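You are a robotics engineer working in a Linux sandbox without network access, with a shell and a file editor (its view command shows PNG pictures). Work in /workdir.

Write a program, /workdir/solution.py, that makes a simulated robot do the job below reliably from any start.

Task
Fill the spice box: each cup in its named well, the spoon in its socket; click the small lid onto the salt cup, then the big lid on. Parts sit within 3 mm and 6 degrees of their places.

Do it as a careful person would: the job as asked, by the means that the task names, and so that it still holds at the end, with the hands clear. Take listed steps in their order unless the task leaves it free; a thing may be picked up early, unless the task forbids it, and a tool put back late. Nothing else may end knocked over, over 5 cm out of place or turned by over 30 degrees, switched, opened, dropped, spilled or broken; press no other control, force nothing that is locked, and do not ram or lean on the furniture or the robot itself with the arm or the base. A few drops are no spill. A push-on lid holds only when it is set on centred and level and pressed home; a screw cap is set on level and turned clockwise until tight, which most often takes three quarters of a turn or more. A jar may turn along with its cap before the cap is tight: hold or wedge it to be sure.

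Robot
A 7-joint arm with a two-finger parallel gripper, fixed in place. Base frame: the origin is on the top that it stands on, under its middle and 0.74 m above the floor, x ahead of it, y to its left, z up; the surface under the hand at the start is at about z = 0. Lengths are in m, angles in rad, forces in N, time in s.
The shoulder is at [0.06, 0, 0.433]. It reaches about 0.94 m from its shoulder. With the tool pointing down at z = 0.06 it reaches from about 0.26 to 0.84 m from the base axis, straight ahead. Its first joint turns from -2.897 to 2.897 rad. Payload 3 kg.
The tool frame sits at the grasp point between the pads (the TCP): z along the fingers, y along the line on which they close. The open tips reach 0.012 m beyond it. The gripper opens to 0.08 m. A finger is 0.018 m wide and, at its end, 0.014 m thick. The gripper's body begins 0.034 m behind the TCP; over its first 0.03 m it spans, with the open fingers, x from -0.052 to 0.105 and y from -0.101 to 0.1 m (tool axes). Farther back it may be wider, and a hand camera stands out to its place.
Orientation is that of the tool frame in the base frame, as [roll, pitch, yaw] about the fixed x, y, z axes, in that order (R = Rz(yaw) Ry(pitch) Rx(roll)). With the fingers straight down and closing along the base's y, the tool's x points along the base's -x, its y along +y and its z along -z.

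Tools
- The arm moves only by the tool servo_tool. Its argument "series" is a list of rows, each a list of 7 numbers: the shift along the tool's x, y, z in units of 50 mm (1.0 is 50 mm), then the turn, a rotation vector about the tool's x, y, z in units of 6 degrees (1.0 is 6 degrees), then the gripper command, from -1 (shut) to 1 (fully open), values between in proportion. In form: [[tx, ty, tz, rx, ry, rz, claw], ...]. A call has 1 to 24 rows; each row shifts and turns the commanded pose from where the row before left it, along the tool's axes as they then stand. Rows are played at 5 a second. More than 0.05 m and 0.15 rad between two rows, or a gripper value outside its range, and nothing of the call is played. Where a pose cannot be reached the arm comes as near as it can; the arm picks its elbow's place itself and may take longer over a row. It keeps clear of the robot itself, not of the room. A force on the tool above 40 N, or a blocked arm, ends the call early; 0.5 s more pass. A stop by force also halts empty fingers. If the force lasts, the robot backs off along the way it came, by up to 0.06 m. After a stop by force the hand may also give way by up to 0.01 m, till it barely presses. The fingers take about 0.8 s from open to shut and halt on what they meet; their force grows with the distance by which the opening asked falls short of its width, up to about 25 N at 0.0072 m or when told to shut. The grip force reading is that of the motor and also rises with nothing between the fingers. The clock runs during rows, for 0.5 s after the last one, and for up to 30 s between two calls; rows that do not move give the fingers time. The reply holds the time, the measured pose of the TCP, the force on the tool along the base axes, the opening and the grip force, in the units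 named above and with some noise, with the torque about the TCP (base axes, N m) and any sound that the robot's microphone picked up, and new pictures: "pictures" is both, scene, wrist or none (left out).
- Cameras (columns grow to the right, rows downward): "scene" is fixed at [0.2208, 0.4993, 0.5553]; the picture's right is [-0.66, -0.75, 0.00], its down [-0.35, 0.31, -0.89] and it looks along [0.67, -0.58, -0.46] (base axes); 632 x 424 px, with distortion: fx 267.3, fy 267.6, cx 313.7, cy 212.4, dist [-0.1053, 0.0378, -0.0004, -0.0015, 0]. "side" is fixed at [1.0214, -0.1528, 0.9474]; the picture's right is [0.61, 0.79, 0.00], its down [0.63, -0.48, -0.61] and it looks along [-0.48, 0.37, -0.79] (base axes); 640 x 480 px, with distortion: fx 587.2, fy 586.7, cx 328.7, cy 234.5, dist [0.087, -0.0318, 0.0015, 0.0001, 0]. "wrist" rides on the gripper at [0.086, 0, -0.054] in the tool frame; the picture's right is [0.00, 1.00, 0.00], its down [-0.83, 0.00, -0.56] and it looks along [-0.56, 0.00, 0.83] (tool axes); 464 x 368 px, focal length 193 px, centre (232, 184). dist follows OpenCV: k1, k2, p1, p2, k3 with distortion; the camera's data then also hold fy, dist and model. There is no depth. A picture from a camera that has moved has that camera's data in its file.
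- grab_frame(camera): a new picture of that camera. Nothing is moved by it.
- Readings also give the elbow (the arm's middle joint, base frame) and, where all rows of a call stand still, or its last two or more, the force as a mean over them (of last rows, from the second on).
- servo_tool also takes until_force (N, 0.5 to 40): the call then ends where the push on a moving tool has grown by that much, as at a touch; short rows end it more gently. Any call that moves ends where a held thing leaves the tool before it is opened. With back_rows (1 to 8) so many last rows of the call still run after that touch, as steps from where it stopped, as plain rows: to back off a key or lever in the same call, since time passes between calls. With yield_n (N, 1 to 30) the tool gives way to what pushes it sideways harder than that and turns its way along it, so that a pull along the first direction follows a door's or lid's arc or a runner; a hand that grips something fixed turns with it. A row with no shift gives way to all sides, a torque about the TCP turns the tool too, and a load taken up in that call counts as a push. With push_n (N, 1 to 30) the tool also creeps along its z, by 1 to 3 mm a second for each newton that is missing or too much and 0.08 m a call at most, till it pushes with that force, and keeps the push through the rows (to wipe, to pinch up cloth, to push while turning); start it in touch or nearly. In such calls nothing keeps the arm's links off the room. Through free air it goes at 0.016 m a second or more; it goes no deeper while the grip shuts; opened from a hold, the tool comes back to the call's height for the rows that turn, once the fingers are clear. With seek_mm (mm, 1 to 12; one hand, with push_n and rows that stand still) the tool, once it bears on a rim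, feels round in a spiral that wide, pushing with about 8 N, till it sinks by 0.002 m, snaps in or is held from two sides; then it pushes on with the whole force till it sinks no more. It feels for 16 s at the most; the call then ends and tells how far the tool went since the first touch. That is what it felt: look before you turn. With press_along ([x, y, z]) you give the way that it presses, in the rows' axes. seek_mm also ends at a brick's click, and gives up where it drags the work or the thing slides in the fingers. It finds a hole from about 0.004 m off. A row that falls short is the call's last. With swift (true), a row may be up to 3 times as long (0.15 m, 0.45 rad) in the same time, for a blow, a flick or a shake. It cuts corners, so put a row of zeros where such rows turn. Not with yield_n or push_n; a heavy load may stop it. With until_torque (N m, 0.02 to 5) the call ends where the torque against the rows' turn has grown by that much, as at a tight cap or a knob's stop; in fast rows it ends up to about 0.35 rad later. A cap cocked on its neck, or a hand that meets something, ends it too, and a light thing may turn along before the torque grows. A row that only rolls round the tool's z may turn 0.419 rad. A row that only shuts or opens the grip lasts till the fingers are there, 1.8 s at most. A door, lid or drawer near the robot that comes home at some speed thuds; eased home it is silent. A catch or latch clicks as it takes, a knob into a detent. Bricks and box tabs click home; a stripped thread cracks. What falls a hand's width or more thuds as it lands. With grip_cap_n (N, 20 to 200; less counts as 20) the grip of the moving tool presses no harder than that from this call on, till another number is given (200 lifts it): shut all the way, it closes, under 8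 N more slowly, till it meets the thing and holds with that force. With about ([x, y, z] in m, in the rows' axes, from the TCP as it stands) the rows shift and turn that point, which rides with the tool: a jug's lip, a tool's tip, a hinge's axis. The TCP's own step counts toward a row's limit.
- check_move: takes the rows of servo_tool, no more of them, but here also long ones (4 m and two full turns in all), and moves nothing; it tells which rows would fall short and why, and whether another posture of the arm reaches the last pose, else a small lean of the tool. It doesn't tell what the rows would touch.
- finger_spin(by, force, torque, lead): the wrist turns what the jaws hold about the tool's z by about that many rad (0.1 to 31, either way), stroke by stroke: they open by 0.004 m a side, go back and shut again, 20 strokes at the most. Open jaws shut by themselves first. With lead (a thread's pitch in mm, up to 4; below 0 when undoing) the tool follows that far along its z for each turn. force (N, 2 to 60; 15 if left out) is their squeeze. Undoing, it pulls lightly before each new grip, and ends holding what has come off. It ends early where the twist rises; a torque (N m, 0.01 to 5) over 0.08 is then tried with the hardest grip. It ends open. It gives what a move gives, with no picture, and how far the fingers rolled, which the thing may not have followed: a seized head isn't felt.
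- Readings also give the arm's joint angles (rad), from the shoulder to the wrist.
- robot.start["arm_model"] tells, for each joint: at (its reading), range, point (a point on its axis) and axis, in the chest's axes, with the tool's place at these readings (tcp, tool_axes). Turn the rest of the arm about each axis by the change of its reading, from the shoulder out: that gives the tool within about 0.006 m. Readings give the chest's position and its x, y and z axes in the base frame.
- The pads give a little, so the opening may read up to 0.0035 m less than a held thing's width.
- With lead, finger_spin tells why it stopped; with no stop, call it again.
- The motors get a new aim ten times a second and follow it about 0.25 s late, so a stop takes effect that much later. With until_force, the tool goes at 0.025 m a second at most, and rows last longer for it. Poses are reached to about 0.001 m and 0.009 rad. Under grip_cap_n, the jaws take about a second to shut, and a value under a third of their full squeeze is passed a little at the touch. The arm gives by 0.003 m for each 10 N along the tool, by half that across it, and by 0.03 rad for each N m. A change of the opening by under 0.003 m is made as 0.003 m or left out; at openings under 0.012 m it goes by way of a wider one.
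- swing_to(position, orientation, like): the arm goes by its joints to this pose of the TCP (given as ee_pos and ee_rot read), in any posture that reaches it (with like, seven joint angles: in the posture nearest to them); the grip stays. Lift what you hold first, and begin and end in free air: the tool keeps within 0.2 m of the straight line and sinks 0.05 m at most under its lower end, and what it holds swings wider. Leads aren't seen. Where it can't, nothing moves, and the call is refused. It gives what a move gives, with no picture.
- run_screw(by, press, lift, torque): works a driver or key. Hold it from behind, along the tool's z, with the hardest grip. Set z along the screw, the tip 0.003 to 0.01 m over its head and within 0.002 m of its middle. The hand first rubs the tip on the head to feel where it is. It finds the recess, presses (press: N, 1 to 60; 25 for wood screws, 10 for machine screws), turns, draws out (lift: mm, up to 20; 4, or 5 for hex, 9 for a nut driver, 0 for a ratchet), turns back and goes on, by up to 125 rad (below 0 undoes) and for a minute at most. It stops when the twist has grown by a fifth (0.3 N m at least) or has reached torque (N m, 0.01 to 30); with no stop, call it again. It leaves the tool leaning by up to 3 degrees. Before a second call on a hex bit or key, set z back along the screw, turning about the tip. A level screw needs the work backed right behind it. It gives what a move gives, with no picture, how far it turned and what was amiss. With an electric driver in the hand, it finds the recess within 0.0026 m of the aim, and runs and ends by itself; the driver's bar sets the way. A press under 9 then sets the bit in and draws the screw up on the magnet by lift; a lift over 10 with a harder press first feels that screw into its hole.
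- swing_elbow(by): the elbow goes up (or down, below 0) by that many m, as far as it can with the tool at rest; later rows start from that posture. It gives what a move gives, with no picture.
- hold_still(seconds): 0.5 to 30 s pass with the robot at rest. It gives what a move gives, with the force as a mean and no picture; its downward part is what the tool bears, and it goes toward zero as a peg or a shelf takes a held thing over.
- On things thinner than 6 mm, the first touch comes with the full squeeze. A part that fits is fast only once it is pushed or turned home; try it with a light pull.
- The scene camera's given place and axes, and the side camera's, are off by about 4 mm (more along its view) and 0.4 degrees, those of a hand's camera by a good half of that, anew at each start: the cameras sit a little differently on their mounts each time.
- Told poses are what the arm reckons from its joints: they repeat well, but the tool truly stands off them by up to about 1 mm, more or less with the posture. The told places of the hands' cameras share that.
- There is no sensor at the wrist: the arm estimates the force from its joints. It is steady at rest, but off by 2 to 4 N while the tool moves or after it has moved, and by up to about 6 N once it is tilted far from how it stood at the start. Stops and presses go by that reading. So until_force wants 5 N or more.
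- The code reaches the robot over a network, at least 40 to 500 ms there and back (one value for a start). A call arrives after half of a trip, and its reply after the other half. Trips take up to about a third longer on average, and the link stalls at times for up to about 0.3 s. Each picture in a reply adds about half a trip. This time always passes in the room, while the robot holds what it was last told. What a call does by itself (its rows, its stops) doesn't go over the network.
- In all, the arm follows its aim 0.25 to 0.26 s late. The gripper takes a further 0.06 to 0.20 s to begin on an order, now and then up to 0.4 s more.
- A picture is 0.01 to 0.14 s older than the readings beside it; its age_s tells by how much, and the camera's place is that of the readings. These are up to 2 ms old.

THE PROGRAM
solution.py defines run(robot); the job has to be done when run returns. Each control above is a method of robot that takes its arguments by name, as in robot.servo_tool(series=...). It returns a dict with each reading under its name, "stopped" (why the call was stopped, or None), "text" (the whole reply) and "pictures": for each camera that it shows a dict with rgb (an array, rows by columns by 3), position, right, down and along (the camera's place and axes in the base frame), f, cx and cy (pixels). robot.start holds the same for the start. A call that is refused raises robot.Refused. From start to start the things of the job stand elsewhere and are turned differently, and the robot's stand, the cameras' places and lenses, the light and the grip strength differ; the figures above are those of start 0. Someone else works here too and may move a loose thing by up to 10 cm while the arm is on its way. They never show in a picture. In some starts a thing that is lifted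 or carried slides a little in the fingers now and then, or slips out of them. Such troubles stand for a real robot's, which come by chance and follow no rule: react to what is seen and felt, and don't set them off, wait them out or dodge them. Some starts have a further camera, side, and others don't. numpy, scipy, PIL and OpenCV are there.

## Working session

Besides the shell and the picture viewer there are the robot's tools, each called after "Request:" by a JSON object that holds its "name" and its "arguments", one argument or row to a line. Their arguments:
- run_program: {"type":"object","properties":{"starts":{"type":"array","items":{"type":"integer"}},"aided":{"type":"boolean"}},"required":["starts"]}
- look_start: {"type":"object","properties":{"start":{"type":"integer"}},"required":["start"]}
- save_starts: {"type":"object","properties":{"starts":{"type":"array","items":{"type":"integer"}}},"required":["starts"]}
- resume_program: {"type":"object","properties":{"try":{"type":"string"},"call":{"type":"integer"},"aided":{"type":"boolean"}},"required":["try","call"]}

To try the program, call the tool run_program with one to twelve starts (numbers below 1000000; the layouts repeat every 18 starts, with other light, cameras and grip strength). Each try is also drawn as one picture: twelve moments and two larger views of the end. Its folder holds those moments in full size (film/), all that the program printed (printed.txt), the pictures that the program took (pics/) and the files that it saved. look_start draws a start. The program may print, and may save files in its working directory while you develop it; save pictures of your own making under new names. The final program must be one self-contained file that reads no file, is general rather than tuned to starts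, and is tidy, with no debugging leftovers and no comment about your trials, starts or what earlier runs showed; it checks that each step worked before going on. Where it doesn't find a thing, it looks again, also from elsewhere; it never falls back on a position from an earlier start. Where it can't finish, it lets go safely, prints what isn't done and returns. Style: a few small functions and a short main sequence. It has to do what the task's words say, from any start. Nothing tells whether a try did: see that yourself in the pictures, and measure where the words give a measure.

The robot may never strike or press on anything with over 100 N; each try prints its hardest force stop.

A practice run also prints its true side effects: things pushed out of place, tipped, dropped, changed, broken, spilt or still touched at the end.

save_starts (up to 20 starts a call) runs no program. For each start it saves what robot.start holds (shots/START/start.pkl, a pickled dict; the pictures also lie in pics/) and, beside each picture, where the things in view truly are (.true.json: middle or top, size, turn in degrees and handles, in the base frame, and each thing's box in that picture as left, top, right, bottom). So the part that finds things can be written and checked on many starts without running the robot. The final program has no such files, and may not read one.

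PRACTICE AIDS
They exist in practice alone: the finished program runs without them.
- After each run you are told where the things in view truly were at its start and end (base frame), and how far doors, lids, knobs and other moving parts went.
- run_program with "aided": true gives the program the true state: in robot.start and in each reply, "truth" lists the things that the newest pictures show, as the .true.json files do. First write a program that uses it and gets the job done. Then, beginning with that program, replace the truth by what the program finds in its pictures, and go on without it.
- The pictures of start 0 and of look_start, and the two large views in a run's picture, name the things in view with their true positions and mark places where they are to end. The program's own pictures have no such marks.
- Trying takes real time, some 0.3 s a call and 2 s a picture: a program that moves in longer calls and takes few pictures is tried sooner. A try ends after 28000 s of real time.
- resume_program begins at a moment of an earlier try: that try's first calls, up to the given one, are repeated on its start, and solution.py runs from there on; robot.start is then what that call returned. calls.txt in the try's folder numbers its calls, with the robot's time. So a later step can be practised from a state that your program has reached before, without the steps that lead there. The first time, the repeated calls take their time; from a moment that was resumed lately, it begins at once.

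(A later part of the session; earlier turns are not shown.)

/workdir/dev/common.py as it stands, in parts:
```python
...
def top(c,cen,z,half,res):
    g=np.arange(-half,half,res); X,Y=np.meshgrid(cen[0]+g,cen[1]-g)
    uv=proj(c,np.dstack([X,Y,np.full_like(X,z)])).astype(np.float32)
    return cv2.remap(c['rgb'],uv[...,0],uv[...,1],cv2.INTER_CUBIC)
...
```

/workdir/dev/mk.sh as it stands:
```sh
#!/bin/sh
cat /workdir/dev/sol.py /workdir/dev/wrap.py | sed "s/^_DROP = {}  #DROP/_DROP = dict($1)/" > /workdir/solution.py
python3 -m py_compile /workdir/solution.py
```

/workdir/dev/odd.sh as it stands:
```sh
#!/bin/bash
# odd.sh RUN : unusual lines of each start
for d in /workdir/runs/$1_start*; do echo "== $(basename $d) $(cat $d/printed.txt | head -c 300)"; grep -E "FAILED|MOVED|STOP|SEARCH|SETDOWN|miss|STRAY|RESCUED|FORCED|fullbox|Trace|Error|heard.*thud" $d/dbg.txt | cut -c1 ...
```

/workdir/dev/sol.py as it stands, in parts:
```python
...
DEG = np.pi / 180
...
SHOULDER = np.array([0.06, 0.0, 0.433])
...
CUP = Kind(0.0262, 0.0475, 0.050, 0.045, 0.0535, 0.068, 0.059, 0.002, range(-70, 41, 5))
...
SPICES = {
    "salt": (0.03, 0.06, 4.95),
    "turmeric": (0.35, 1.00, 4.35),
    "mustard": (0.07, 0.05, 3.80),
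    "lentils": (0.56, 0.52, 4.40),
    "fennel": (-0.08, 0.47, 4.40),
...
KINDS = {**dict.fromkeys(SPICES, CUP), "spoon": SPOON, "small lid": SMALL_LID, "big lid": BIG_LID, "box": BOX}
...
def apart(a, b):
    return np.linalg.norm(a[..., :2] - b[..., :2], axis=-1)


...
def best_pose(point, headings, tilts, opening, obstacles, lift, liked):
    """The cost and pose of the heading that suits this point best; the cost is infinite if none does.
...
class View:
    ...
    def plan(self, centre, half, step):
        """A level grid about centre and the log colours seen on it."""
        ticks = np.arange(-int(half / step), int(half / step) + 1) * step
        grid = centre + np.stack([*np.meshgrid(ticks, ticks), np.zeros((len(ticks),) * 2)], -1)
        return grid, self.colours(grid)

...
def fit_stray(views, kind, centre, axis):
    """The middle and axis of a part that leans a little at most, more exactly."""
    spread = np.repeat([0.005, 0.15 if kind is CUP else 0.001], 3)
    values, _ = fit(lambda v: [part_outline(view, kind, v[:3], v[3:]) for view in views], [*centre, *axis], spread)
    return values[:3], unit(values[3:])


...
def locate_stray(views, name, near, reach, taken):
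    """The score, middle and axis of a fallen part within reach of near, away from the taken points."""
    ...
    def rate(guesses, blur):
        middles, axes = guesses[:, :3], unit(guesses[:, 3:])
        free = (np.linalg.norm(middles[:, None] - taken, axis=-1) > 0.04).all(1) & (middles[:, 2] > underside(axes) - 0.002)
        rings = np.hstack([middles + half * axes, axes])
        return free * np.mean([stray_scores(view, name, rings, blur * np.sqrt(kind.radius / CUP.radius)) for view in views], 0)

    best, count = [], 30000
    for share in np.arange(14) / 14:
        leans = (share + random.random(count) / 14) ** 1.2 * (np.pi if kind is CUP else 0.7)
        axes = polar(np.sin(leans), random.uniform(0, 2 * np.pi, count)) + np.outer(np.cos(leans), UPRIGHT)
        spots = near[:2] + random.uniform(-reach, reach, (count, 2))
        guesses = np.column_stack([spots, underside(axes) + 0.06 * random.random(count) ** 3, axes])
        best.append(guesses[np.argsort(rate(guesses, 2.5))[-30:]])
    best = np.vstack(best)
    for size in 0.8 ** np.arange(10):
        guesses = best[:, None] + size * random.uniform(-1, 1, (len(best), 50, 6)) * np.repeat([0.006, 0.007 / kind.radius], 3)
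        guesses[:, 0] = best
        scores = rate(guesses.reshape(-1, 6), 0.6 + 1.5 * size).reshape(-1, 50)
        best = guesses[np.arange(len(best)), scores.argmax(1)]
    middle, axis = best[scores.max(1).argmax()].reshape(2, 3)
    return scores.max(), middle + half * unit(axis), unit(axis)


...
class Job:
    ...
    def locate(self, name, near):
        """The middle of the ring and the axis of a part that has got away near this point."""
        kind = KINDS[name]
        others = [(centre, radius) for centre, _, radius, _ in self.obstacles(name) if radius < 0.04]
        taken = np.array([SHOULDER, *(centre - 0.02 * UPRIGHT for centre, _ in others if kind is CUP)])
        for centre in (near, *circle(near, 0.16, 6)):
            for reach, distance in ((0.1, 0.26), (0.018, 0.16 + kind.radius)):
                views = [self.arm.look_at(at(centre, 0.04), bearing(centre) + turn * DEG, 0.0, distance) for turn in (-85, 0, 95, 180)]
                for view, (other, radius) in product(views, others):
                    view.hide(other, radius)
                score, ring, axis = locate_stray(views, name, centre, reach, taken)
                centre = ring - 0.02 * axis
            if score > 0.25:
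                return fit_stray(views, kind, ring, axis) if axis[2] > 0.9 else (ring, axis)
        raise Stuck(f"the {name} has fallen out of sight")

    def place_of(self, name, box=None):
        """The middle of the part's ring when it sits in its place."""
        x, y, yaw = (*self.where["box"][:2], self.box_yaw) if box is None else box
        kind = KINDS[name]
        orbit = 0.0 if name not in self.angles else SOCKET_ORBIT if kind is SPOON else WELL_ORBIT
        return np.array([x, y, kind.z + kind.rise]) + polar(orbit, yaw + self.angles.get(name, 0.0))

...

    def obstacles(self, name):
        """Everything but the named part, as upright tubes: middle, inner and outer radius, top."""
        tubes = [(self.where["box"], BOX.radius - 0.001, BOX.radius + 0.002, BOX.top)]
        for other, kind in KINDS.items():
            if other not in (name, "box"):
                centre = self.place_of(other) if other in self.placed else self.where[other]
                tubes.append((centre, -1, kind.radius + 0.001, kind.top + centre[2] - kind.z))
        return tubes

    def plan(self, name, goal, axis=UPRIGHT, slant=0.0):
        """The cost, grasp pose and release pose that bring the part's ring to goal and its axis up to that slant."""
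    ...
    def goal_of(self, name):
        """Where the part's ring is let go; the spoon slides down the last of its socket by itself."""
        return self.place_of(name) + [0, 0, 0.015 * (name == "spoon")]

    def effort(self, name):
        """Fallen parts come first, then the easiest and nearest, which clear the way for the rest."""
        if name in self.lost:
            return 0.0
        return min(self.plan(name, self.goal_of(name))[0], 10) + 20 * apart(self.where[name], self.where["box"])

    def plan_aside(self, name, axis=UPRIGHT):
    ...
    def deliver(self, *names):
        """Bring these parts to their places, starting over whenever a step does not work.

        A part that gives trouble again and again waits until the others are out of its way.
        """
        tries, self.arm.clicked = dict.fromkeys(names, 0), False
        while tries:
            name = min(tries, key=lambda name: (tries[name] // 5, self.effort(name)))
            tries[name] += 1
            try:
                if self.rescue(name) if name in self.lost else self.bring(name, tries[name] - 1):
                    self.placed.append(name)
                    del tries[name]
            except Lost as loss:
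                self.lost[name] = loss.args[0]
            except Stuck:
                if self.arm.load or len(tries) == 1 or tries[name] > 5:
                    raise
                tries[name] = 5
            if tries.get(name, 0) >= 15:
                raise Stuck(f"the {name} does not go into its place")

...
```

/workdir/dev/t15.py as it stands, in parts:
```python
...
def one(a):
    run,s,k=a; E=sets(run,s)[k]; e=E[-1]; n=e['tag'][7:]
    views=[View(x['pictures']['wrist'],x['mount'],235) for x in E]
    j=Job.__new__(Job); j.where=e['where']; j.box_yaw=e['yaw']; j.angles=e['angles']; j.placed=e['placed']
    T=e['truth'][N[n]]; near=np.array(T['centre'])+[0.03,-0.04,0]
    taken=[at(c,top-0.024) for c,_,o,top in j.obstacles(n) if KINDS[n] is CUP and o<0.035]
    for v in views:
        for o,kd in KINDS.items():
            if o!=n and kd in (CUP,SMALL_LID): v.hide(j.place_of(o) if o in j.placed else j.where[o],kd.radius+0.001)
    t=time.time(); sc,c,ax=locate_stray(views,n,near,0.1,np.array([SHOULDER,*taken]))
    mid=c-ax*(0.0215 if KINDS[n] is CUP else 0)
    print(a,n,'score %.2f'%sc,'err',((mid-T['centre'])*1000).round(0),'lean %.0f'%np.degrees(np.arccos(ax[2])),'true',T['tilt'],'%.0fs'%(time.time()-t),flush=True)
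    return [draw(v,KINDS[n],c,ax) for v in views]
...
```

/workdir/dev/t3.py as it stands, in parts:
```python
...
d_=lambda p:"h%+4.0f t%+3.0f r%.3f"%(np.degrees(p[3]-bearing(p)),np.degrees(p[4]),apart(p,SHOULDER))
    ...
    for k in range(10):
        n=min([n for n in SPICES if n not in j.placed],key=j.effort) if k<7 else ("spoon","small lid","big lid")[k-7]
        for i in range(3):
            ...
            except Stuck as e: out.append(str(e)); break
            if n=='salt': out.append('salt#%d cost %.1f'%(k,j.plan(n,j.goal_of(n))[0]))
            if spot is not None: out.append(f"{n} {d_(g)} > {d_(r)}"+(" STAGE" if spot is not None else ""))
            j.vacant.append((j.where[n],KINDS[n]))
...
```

```bash
cd /workdir/dev; python3 - <<'E'
s=open('sol.py').read()
def rep(a,b,n=1):
    global s
    assert s.count(a)==n,(a,s.count(a))
    s=s.replace(a,b)
rep("rate(guesses, 2.5)","rate(guesses, 1.2 + 13 * reach)")
rep("0.6 + 1.5 * size","0.6 + size")
rep('''    def obstacles(self, name):
        """Everything but the named part, as upright tubes: middle, inner and outer radius, top."""
''','''    def obstacles(self, name, also_placed=()):
        """Everything but the named part, as upright tubes: middle, inner and outer radius, top."""
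''')
rep("self.place_of(other) if other in self.placed else self.where[other]","self.place_of(other) if other in (*self.placed, *also_placed) else self.where[other]")
rep('''    def effort(self, name):
        """Fallen parts come first, then the easiest and nearest, which clear the way for the rest."""
        if name in self.lost:
            return 0.0
        return min(self.plan(name, self.goal_of(name))[0], 10) + 20 * apart(self.where[name], self.where["box"])
''','''    def can_wait(self, name):
        """Whether the hand still gets to the cup's well once all the others are filled."""
        headings, tilts = np.meshgrid(self.box_yaw + np.arange(0, 360, 5) * DEG, np.arange(-20, 11, 5) * DEG)
        cost, _ = best_pose(self.place_of(name), headings.ravel(), tilts.ravel(), CUP.width, self.obstacles(name, SPICES), 0.04, 0.3)
        return cost < np.inf

    def urgency(self, name):
        """Fallen cups come first and those that cannot wait, then the easiest and nearest, which clear the way."""
        if name in self.lost or name not in SPICES:
            return np.inf
        effort = min(self.plan(name, self.goal_of(name))[0], 10) + 20 * apart(self.where[name], self.where["box"])
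        return 10 * (not self.can_wait(name)) - effort
''')
rep("key=lambda name: (tries[name] // 5, self.effort(name)))","key=lambda name: (tries[name] // 5, -self.urgency(name)))")
open('sol.py','w').write(s)
t=open('t3.py').read()
t=t.replace('min([n for n in SPICES if n not in j.placed],key=j.effort)','max([n for n in SPICES if n not in j.placed],key=j.urgency)').replace("if n=='salt': out.append('salt#%d cost %.1f'%(k,j.plan(n,j.goal_of(n))[0]))","if k<7: out.append('%s%s %.1f'%(n[:3],'' if j.can_wait(n) else '!',j.plan(n,j.goal_of(n))[0]))").replace('''out.append(f"{n} {d_(g)} > {d_(r)}"+(" STAGE" if spot is not None else ""))''','out.append("STAGE")')
open('t3.py','w').write(t)
t=open('t15.py').read()
t=t.replace("    mid=c-ax","    print('   first %.2f'%sc); sc,c,ax=locate_stray(views,n,c-0.02*ax,0.018,np.array([SHOULDER,*taken]))\n    if ax[2]>0.9: c,ax=fit_stray(views,KINDS[n],c,ax)\n    mid=c-ax")
open('t15.py','w').write(t)
E
python3 t3.py | cut -c1-150;  OMP_NUM_THREADS=1 OPENBLAS_NUM_THREADS=1 python3 t15.py "[(16,15,0),(16,15,1),(16,5,0),(16,12,0),(16,8,0),(15,13,0),(15,14,0),(15,14,1)]" | grep -v first
```

```text
0 11.8 tur 0.0 | len 0.3 | cum 0.4 | sal 0.1 | chi 1.2 | mus 2.5 | fen 5.3
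1 11.0 tur 0.0 | len 0.4 | cum 0.4 | sal 0.1 | chi 1.8 | mus 2.5 | fen 4.6
2 11.6 tur 0.0 | len 0.3 | cum 0.4 | sal 0.0 | chi 3.0 | mus 4.1 | fen inf | STAGE | fen 2.2
3 11.8 tur 1.9 | len 0.3 | cum 0.3 | chi 0.1 | sal 2.2 | fen 2.5 | mus 5.2
4 11.8 fen! 1.8 | tur 1.5 | cum 0.3 | sal 0.0 | len 3.8 | chi 4.5 | mus 2.5
5 11.3 tur 0.0 | len 0.3 | cum 0.4 | sal 0.0 | chi 1.9 | mus 2.5 | fen 4.7
6 12.5 tur 0.0 | len 0.3 | cum 0.4 | sal 0.0 | chi 2.9 | mus 4.1 | fen inf | STAGE | fen 2.2
7 11.3 tur 0.0 | len 0.2 | cum 0.3 | sal 0.0 | chi 0.4 | fen 2.3 | mus 2.5
8 11.2 tur 0.0 | len 0.2 | cum 0.3 | sal 0.0 | chi 1.8 | mus 2.5 | fen 4.3
9 11.9 tur 0.0 | len 0.3 | cum 0.4 | sal 0.0 | chi 3.2 | mus 3.4 | fen inf | STAGE | fen 2.3
10 11.5 tur 0.0 | len 0.2 | cum 0.3 | sal 0.0 | chi 1.9 | mus 2.5 | fen 4.3
11 12.3 tur 0.0 | len 0.3 | cum 0.5 | sal 0.1 | chi 2.9 | mus 4.1 | fen inf | STAGE | fen 2.2
12 10.3 tur 0.6 | len 0.4 | cum 0.3 | chi 0.0 | sal 2.3 | fen 3.7 | mus 7.1
13 8.9 tur 0.3 | cum 0.3 | len 0.3 | chi 0.1 | sal 2.9 | fen 5.6 | mus 9.1
14 8.7 tur 0.0 | len 0.3 | cum 0.4 | sal 0.0 | chi 1.1 | mus 2.5 | fen 4.8
15 8.8 tur 0.0 | len 0.3 | cum 0.4 | sal 0.0 | chi 1.9 | mus 2.5 | fen 4.7
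16 10.7 tur 0.0 | cum 0.4 | len 0.8 | sal 0.1 | chi 3.1 | mus 2.5 | fen 6.0
17 11.0 tur 0.0 | len 0.2 | cum 0.4 | sal 0.0 | chi 1.6 | mus 2.5 | fen 6.0
(16, 15, 1) salt score 0.31 err [-2. -1.  4.] lean 78 true 77 57s
(16, 15, 0) salt score 0.32 err [-1.  0.  1.] lean 77 true 77 58s
(16, 12, 0) turmeric score 0.65 err [-0. -3.  0.] lean 5 true 0 56s
(16, 5, 0) salt score 0.37 err [0. 5. 3.] lean 25 true 25 59s
(16, 8, 0) salt score 0.65 err [ 1.  0. -1.] lean 2 true 0 57s
(15, 13, 0) mustard score 0.69 err [-2. -2. -1.] lean 4 true 0 56s
(15, 14, 0) big lid score 0.57 err [ 1.  1. -4.] lean 1 true 0 23s
(15, 14, 1) big lid score 0.59 err [ 1.  0. -4.] lean 1 true 0 23s
```

```bash
cd /workdir; sed -i 's/if axis\[2\] > 0.9 else (ring, axis)/if axis[2] > 0.97 else (ring, axis)/' dev/sol.py; dev/mk.sh "cup=0.4"
```

```text
(no output)
```

Request:
{"name": "run_program", "arguments": {
  "starts": [7,12,15,3,5],
  "aided": true
}}

```text
start 7: the program ran to its end; ended at 806 s after 270 calls; force stops 0; side effects: none; picture: runs/017_start7/film.png
truly, at the start (base frame, m): spice box middle [0.505, -0.258, 0.027], turned -1.0 degrees; salt cup middle [0.093, -0.358, 0.026], turned -2.0 degrees; turmeric cup middle [0.267, -0.269, 0.026], turned -2.0 degrees; mustard cup middle [0.008, -0.355, 0.026], turned -2.0 degrees; lentils cup middle [0.182, -0.266, 0.026], turned -2.0 degrees; fennel cup middle [0.012, -0.259, 0.026], turned -2.0 degrees; chilli cup middle [0.097, -0.262, 0.026], turned -2.0 degrees; cumin cup middle [0.178, -0.362, 0.026], turned -2.0 degrees; spice spoon middle [0.315, -0.319, 0.032], turned -2.0 degrees; small lid middle [0.263, -0.367, 0.015], turned -2.0 degrees; big lid middle [0.77, -0.272, 0.024], turned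 -9.0 degrees
truly, at the end (base frame, m): spice box middle [0.505, -0.258, 0.027], turned -2.0 degrees; salt cup middle [0.505, -0.259, 0.028], turned -42.0 degrees; turmeric cup middle [0.571, -0.259, 0.028], turned 1.0 degrees; mustard cup middle [0.539, -0.202, 0.028], turned 72.0 degrees; lentils cup middle [0.472, -0.199, 0.028], turned 37.0 degrees; fennel cup middle [0.437, -0.256, 0.028], turned 63.0 degrees; chilli cup middle [0.47, -0.315, 0.028], turned 43.0 degrees; cumin cup middle [0.536, -0.317, 0.028], turned 47.0 degrees; spice spoon middle [0.507, -0.172, 0.034], turned -1.0 degrees; small lid middle [0.505, -0.259, 0.053], turned 28.0 degrees; big lid middle [0.505, -0.258, 0.068], turned -19.0 degrees; blue tray middle [0.15, -0.312, 0.014], turned -2.0 degrees

start 12: the program ran to its end; ended at 1742 s after 424 calls; force stops 0; side effects: none; picture: runs/017_start12/film.png
truly, at the start (base frame, m): spice box middle [0.316, 0.278, 0.027], turned -159.0 degrees; salt cup middle [0.724, 0.356, 0.026], turned 174.0 degrees; turmeric cup middle [0.545, 0.277, 0.026], turned 174.0 degrees; mustard cup middle [0.808, 0.347, 0.026], turned 174.0 degrees; lentils cup middle [0.629, 0.269, 0.026], turned 174.0 degrees; fennel cup middle [0.799, 0.252, 0.026], turned 174.0 degrees; chilli cup middle [0.714, 0.26, 0.026], turned 174.0 degrees; cumin cup middle [0.639, 0.364, 0.026], turned 174.0 degrees; spice spoon middle [0.5, 0.33, 0.032], turned 174.0 degrees; small lid middle [0.555, 0.375, 0.015], turned 174.0 degrees; big lid middle [0.023, 0.31, 0.024], turned 173.0 degrees
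truly, at the end (base frame, m): spice box middle [0.316, 0.278, 0.027], turned -159.0 degrees; salt cup middle [0.316, 0.278, 0.028], turned -119.0 degrees; turmeric cup middle [0.254, 0.253, 0.028], turned -166.0 degrees; mustard cup middle [0.305, 0.211, 0.028], turned 72.0 degrees; lentils cup middle [0.369, 0.236, 0.028], turned -160.0 degrees; fennel cup middle [0.379, 0.302, 0.028], turned -162.0 degrees; chilli cup middle [0.517, 0.394, 0.032], turned 132.0 degrees; cumin cup middle [0.264, 0.319, 0.028], turned -133.0 degrees; spice spoon middle [0.499, 0.329, 0.032], turned 163.0 degrees; small lid middle [0.554, 0.375, 0.015], turned 174.0 degrees; big lid middle [0.023, 0.31, 0.024], turned 173.0 degrees; blue tray middle [0.664, 0.313, 0.014], turned 174.0 degrees
Stopped: the chilli is out of the hand's reach. Not in place: chilli, spoon, small lid, big lid.

start 15: the program ran to its end; ended at 848 s after 253 calls; force stops 0; side effects: none; picture: runs/017_start15/film.png
truly, at the start (base frame, m): spice box middle [0.26, 0.492, 0.027], turned 91.0 degrees; salt cup middle [0.363, 0.11, 0.026], turned 90.0 degrees; turmeric cup middle [0.267, 0.28, 0.026], turned 90.0 degrees; mustard cup middle [0.363, 0.025, 0.026], turned 90.0 degrees; lentils cup middle [0.267, 0.195, 0.026], turned 90.0 degrees; fennel cup middle [0.267, 0.025, 0.026], turned 90.0 degrees; chilli cup middle [0.267, 0.11, 0.026], turned 90.0 degrees; cumin cup middle [0.363, 0.195, 0.026], turned 90.0 degrees; spice spoon middle [0.315, 0.33, 0.032], turned 90.0 degrees; small lid middle [0.365, 0.28, 0.015], turned 90.0 degrees; big lid middle [0.289, 0.76, 0.024], turned 106.0 degrees; blue tray middle [0.315, 0.165, 0.014], turned 90.0 degrees
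truly, at the end (base frame, m): spice box middle [0.26, 0.492, 0.027], turned 91.0 degrees; salt cup middle [0.259, 0.491, 0.028], turned 140.0 degrees; turmeric cup middle [0.257, 0.559, 0.028], turned 105.0 degrees; mustard cup middle [0.2, 0.523, 0.028], turned 160.0 degrees; lentils cup middle [0.202, 0.457, 0.028], turned 157.0 degrees; fennel cup middle [0.282, 0.312, 0.037], turned -142.0 degrees; chilli cup middle [0.318, 0.459, 0.028], turned 170.0 degrees; cumin cup middle [0.316, 0.527, 0.028], turned 47.0 degrees; spice spoon middle [0.316, 0.331, 0.032], turned 77.0 degrees; small lid middle [0.368, 0.277, 0.015], turned 88.0 degrees; big lid middle [0.289, 0.76, 0.024], turned 106.0 degrees; blue tray middle [0.315, 0.165, 0.014], turned 90.0 degrees
Stopped: the arm does not get to its pose. Not in place: fennel, spoon, small lid, big lid.

start 3: the program ran to its end; ended at 1124 s after 364 calls; force stops 0; side effects: none; picture: runs/017_start3/film.png
truly, at the start (base frame, m): spice box middle [0.35, 0.04, 0.027], turned 140.0 degrees; salt cup middle [0.705, -0.188, 0.026], turned 131.0 degrees; turmeric cup middle [0.521, -0.124, 0.026], turned 131.0 degrees; mustard cup middle [0.761, -0.252, 0.026], turned 131.0 degrees; lentils cup middle [0.577, -0.188, 0.026], turned 131.0 degrees; fennel cup middle [0.689, -0.316, 0.026], turned 131.0 degrees; chilli cup middle [0.633, -0.252, 0.026], turned 131.0 degrees; cumin cup middle [0.649, -0.125, 0.026], turned 131.0 degrees; spice spoon middle [0.524, -0.055, 0.032], turned 131.0 degrees; small lid middle [0.594, -0.059, 0.015], turned 131.0 degrees; big lid middle [0.165, 0.271, 0.024], turned 123.0 degrees
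truly, at the end (base frame, m): spice box middle [0.348, 0.041, 0.027], turned 139.0 degrees; salt cup middle [0.498, -0.002, 0.027], turned 72.0 degrees; turmeric cup middle [0.298, 0.085, 0.028], turned 165.0 degrees; mustard cup middle [0.285, 0.019, 0.028], turned 82.0 degrees; lentils cup middle [0.335, -0.026, 0.028], turned 149.0 degrees; fennel cup middle [0.606, -0.166, 0.026], turned 140.0 degrees; chilli cup middle [0.632, -0.252, 0.026], turned 130.0 degrees; cumin cup middle [0.411, 0.066, 0.04], turned 136.0 degrees; spice spoon middle [0.524, -0.055, 0.032], turned 131.0 degrees; small lid middle [0.594, -0.059, 0.015], turned 131.0 degrees; big lid middle [0.165, 0.271, 0.024], turned 123.0 degrees; blue tray middle [0.633, -0.179, 0.014], turned 131.0 degrees
Stopped: the salt is out of the hand's reach. Not in place: salt, fennel, chilli, cumin, spoon, small lid, big lid.

start 5: the program ran to its end; ended at 1305 s after 371 calls; force stops 0; side effects: none; picture: runs/017_start5/film.png
truly, at the start (base frame, m): spice box middle [0.254, 0.505, 0.027], turned 95.0 degrees; salt cup middle [0.363, 0.11, 0.026], turned 90.0 degrees; turmeric cup middle [0.267, 0.28, 0.026], turned 90.0 degrees; mustard cup middle [0.363, 0.025, 0.026], turned 90.0 degrees; lentils cup middle [0.267, 0.195, 0.026], turned 90.0 degrees; fennel cup middle [0.267, 0.025, 0.026], turned 90.0 degrees; chilli cup middle [0.267, 0.11, 0.026], turned 90.0 degrees; cumin cup middle [0.363, 0.195, 0.026], turned 90.0 degrees; spice spoon middle [0.315, 0.33, 0.032], turned 90.0 degrees; small lid middle [0.365, 0.28, 0.015], turned 90.0 degrees; big lid middle [0.285, 0.781, 0.024], turned 93.0 degrees; blue tray middle [0.315, 0.165, 0.014], turned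 90.0 degrees
truly, at the end (base frame, m): spice box middle [0.254, 0.505, 0.027], turned 95.0 degrees; salt cup middle [0.255, 0.505, 0.028], turned 129.0 degrees; turmeric cup middle [0.216, 0.447, 0.044], turned -6.0 degrees; mustard cup middle [0.274, 0.441, 0.05], turned 155.0 degrees; lentils cup middle [0.371, 0.191, 0.026], turned 91.0 degrees; fennel cup middle [0.364, 0.109, 0.026], turned 112.0 degrees; chilli cup middle [0.315, 0.477, 0.028], turned 170.0 degrees; cumin cup middle [0.309, 0.544, 0.028], turned 125.0 degrees; spice spoon middle [0.315, 0.33, 0.032], turned 90.0 degrees; small lid middle [0.365, 0.28, 0.015], turned 90.0 degrees; big lid middle [0.285, 0.781, 0.024], turned 93.0 degrees; blue tray middle [0.315, 0.165, 0.014], turned 90.0 degrees
Stopped: the turmeric is out of the hand's reach. Not in place: turmeric, mustard, lentils, fennel, spoon, small lid, big lid.
```

```bash
cd /workdir; dev/odd.sh 017 110 | grep -vE "poke miss|fullbox|RESCUED"
```

```text
== 017_start12 Stopped: the chilli is out of the hand's reach. Not in place: chilli, spoon, small lid, big lid.
  53.6   FORCED drop at row 9 of 13
 143.4   STRAY turmeric [0.3158 0.2775 0.0492] err [ 0. -1. -0.] lean 1 true 0
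 193.7   SETDOWN [0.5448 0.2762 0.0449] h+17 t+0 r0.558
 270.1   STRAY turmeric [0.5438 0.2763 0.0465] err [ 0. -1. -1.] lean 1 true 0
 352.0   FORCED drop at row 6 of 12
 441.0   STRAY lentils [0.4987 0.2624 0.0517] err [-1. -1. -0.] lean 14 true 14
 491.5   SETDOWN [0.5434 0.2763 0.045 ] h+17 t+10 r0.557
 566.8   STRAY lentils [0.5423 0.2781 0.0469] err [-0. -1. -1.] lean 1 true 0
 638.6   FORCED drop at row 8 of 16
 726.2   STRAY cumin [0.4373 0.3744 0.0433] err [ 0. -0. -0.] lean 1 true 0
 800.9   FORCED drop at row 9 of 17
 887.0   STRAY chilli [0.5229 0.3921 0.0121] err [ 0. -0.  1.] lean 164 true 165
 926.3   pick FAILED [0.5208 0.3926 0.0193] h+131 t+24 r0.605 off None q [ 0.2  1.   0.5  1.6 -0.2  1.  -2.3]
1004.5   STRAY chilli [0.5207 0.3917 0.011 ] err [-1. -1. -0.] lean 167 true 165
1053.0   FORCED drop at row 6 of 17
1132.4   STRAY salt [0.5946 0.3443 0.0537] err [ 0. -2.  0.] lean 20 true 20
1184.3   SETDOWN [0.4375 0.3746 0.0423] h+2 t+15 r0.532
1262.7   STRAY salt [0.4351 0.3743 0.0419] err [ 1.  0. -2.] lean 3 true 0
1372.0   FORCED drop at row 11 of 21
1459.0   STRAY mustard [0.523  0.282  0.0531] err [-1. -0. -1.] lean 33 true 31
1508.0   SETDOWN [0.4355 0.3748 0.0394] h+16 t+0 r0.530
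1582.8   STRAY mustard [0.435  0.3746 0.0434] err [-0. -0. -0.] lean 1 true 0
1710.9   STRAY chilli [0.5216 0.3925 0.0112] err [-0. -0.  0.] lean 167 true 165
== 017_start15 Stopped: the arm does not get to its pose. Not in place: fennel, spoon, small lid, big lid.
  74.1   FORCED drop at row 9 of 12
 155.0   STRAY lentils [0.2635 0.4398 0.0513] err [-1. -1. -1.] lean 56 true 56
 204.0   SETDOWN [0.267  0.28   0.0399] h+38 t+30 r0.348
 277.9   STRAY lentils [0.2673 0.2818 0.0469] err [-1. -0. -1.] lean 0 true 0
 355.4   FORCED drop at row 12 of 15
 435.3   STRAY cumin [0.3189 0.4601 0.0488] err [-0.  0. -1.] lean 1 true 0
 484.8   SETDOWN [0.3627 0.1952 0.0449] h+19 t+0 r0.360
 557.2   STRAY cumin [0.3646 0.1959 0.0468] err [-0. -0. -1.] lean 0 true 0
 725.6   FORCED drop at row 12 of 19
 729.4   MOVED small lid [0.365, 0.28, 0.015] [0.368, 0.277, 0.015]
 807.4   STRAY fennel [0.271  0.3065 0.0528] err [ 0.  0. -2.] lean 36 true 35
== 017_start3 Stopped: the salt is out of the hand's reach. Not in place: salt, fennel, chilli, cumin, spoon, small lid, big lid.
  86.2   seat FAILED [0.2977 0.0824 0.0486] h-49 t-15 r0.252
  95.4   SETDOWN [ 0.52   -0.1238  0.0465] h-50 t-15 r0.476
 142.9   FORCED drop at row 8 of 13
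 145.3   STOP stopped in row 8: the held thing left the tool; the commanded pose is now the measured one [0.45
 233.1   STRAY lentils [ 0.5066 -0.1122  0.0472] err [-0. -0. -0.] lean 1 true 0
 320.1   FORCED drop at row 12 of 16
 410.9   STRAY cumin [0.3976 0.0587 0.0525] err [-0.  0. -3.] lean 45 true 45
 466.5   FORCED drop at row 12 of 17
 555.9   STRAY salt [ 0.5174 -0.0082  0.0265] err [-1.  0. -0.] lean 90 true 90
 603.7   FORCED drop at row 7 of 18
 689.2   STRAY fennel [ 0.6048 -0.1672  0.0469] err [-1. -0. -1.] lean 1 true 0
 758.9   seat FAILED [ 0.3979 -0.0025  0.047 ] h+50 t+0 r0.338
 768.2   SETDOWN [ 0.6049 -0.1669  0.0443] h+52 t+0 r0.570
 808.4   seat FAILED [ 0.3977 -0.0035  0.047 ] h+50 t+0 r0.338
 817.4   SETDOWN [ 0.6054 -0.1659  0.0443] h+52 t+0 r0.570
 858.4   seat FAILED [ 0.3978 -0.0034  0.047 ] h+50 t+0 r0.338
 866.9   SETDOWN [ 0.6051 -0.1659  0.0442] h+52 t+0 r0.570
 924.4   SETDOWN [ 0.7043 -0.1878  0.0449] h+16 t+0 r0.671
 946.6   SETDOWN [ 0.6321 -0.2515  0.0449] h+18 t+0 r0.625
 967.7   SETDOWN [ 0.6321 -0.2515  0.0449] h+18 t+0 r0.625
 989.0   SETDOWN [ 0.6314 -0.2513  0.0448] h+18 t+0 r0.624
1010.1   SETDOWN [ 0.6314 -0.2513  0.0448] h+18 t+0 r0.624
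1093.4   STRAY salt [ 0.5176 -0.0085  0.0272] err [-1.  0. -0.] lean 89 true 90
== 017_start5 Stopped: the turmeric is out of the hand's reach. Not in place: turmeric, mustard, lentils, fennel, spoon, small lid, big lid.
  49.5   FORCED drop at row 7 of 13
 132.3   STRAY turmeric [0.2013 0.4647 0.0421] err [-1. -1. -1.] lean 92 true 92
 182.5   STOP stopped in row 5: the held thing left the tool; the commanded pose is now the measured one [0.37
 259.6   STRAY cumin [0.3682 0.1914 0.0469] err [ 0. -1. -1.] lean 0 true 0
 337.8   STOP stopped in row 5: the held thing left the tool; the commanded pose is now the measured one [0.37
 415.2   STRAY salt [0.3709 0.1374 0.0461] err [ 0. -1. -1.] lean 2 true 0
 520.8   FORCED drop at row 20 of 24
 608.4   STRAY mustard [0.2652 0.4498 0.078 ] err [ -3.  -5. -11.] lean 7 true 28
 649.2   pick FAILED [0.2653 0.45   0.076 ] h+19 t+1 r0.495 off None q [ 1.   0.5  0.1  2.4 -0.2  0.3 -0.2]
 726.4   STRAY mustard [0.2655 0.4494 0.0786] err [ -2.  -6. -11.] lean 7 true 29
 767.4   pick FAILED [0.2657 0.4496 0.0761] h+74 t+0 r0.494 off None q [ 1.   0.5  0.1  2.4 -0.2  0.3 -1.1]
 845.9   STRAY mustard [0.2617 0.4387 0.0736] err [-1.  0. -2.] lean 37 true 36
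 887.3   pick FAILED [0.2611 0.4382 0.0745] h-11 t+1 r0.482 off None q [ 1.3  0.5 -0.2  2.4  0.3  0.2 -0. ]
 961.7   STRAY mustard [0.2625 0.4279 0.0616] err [ 0.  1. -1.] lean 53 true 51
 998.2   pick FAILED [0.2663 0.4325 0.057 ] h+165 t-48 r0.479 off None q [ 0.3  0.7  0.7  2.5 -2.8  0.9 -0.6]
1023.5   SETDOWN [0.3684 0.1913 0.0443] h+18 t+0 r0.363
1042.4   SETDOWN [0.3684 0.1913 0.0443] h+18 t+0 r0.363
1061.4   SETDOWN [0.3691 0.191  0.0443] h+18 t+0 r0.363
1080.6   SETDOWN [0.3693 0.1912 0.0443] h+18 t+0 r0.364
1099.3   SETDOWN [0.37   0.1907 0.0442] h+18 t+0 r0.364
1119.8   SETDOWN [0.363  0.1097 0.0465] h+15 t-15 r0.322
1139.1   SETDOWN [0.363  0.1097 0.0449] h+15 t+0 r0.322
1158.2   SETDOWN [0.363  0.1097 0.0449] h+15 t+0 r0.322
1177.2   SETDOWN [0.3637 0.1094 0.0449] h+15 t+0 r0.323
1195.9   SETDOWN [0.3639 0.1093 0.0449] h+15 t+0 r0.323
1273.4   STRAY turmeric [0.2176 0.4685 0.0457] err [-0.  0.  0.] lean 86 true 88
== 017_start7 
  49.1   FORCED drop at row 6 of 14
 130.0   STRAY turmeric [ 0.3776 -0.2939  0.0429] err [-0. -0. -1.] lean 3 true 0
 256.3   FORCED drop at row 13 of 18
 338.6   STRAY salt [ 0.3743 -0.3579  0.028 ] err [-1. -1.  1.] lean 89 true 90
 377.8   MOVED salt cup [0.391, -0.343, 0.027] [0.395, -0.344, 0.027]
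 389.1   MOVED salt cup [0.18, -0.367, 0.035] [0.173, -0.376, 0.026]
 390.1   SETDOWN [ 0.178  -0.3617  0.0399] h-14 t-65 r0.380
 462.7   STRAY salt [ 0.1726 -0.376   0.0463] err [-1.  0. -1.] lean 3 true 0
 535.9   FORCED drop at row 15 of 16
 620.6   STRAY chilli [ 0.4701 -0.3151  0.0489] err [-0. -1. -1.] lean 2 true 0
 721.3   SEARCH spoon [ 0.3164 -0.3198  0.028 ]
```

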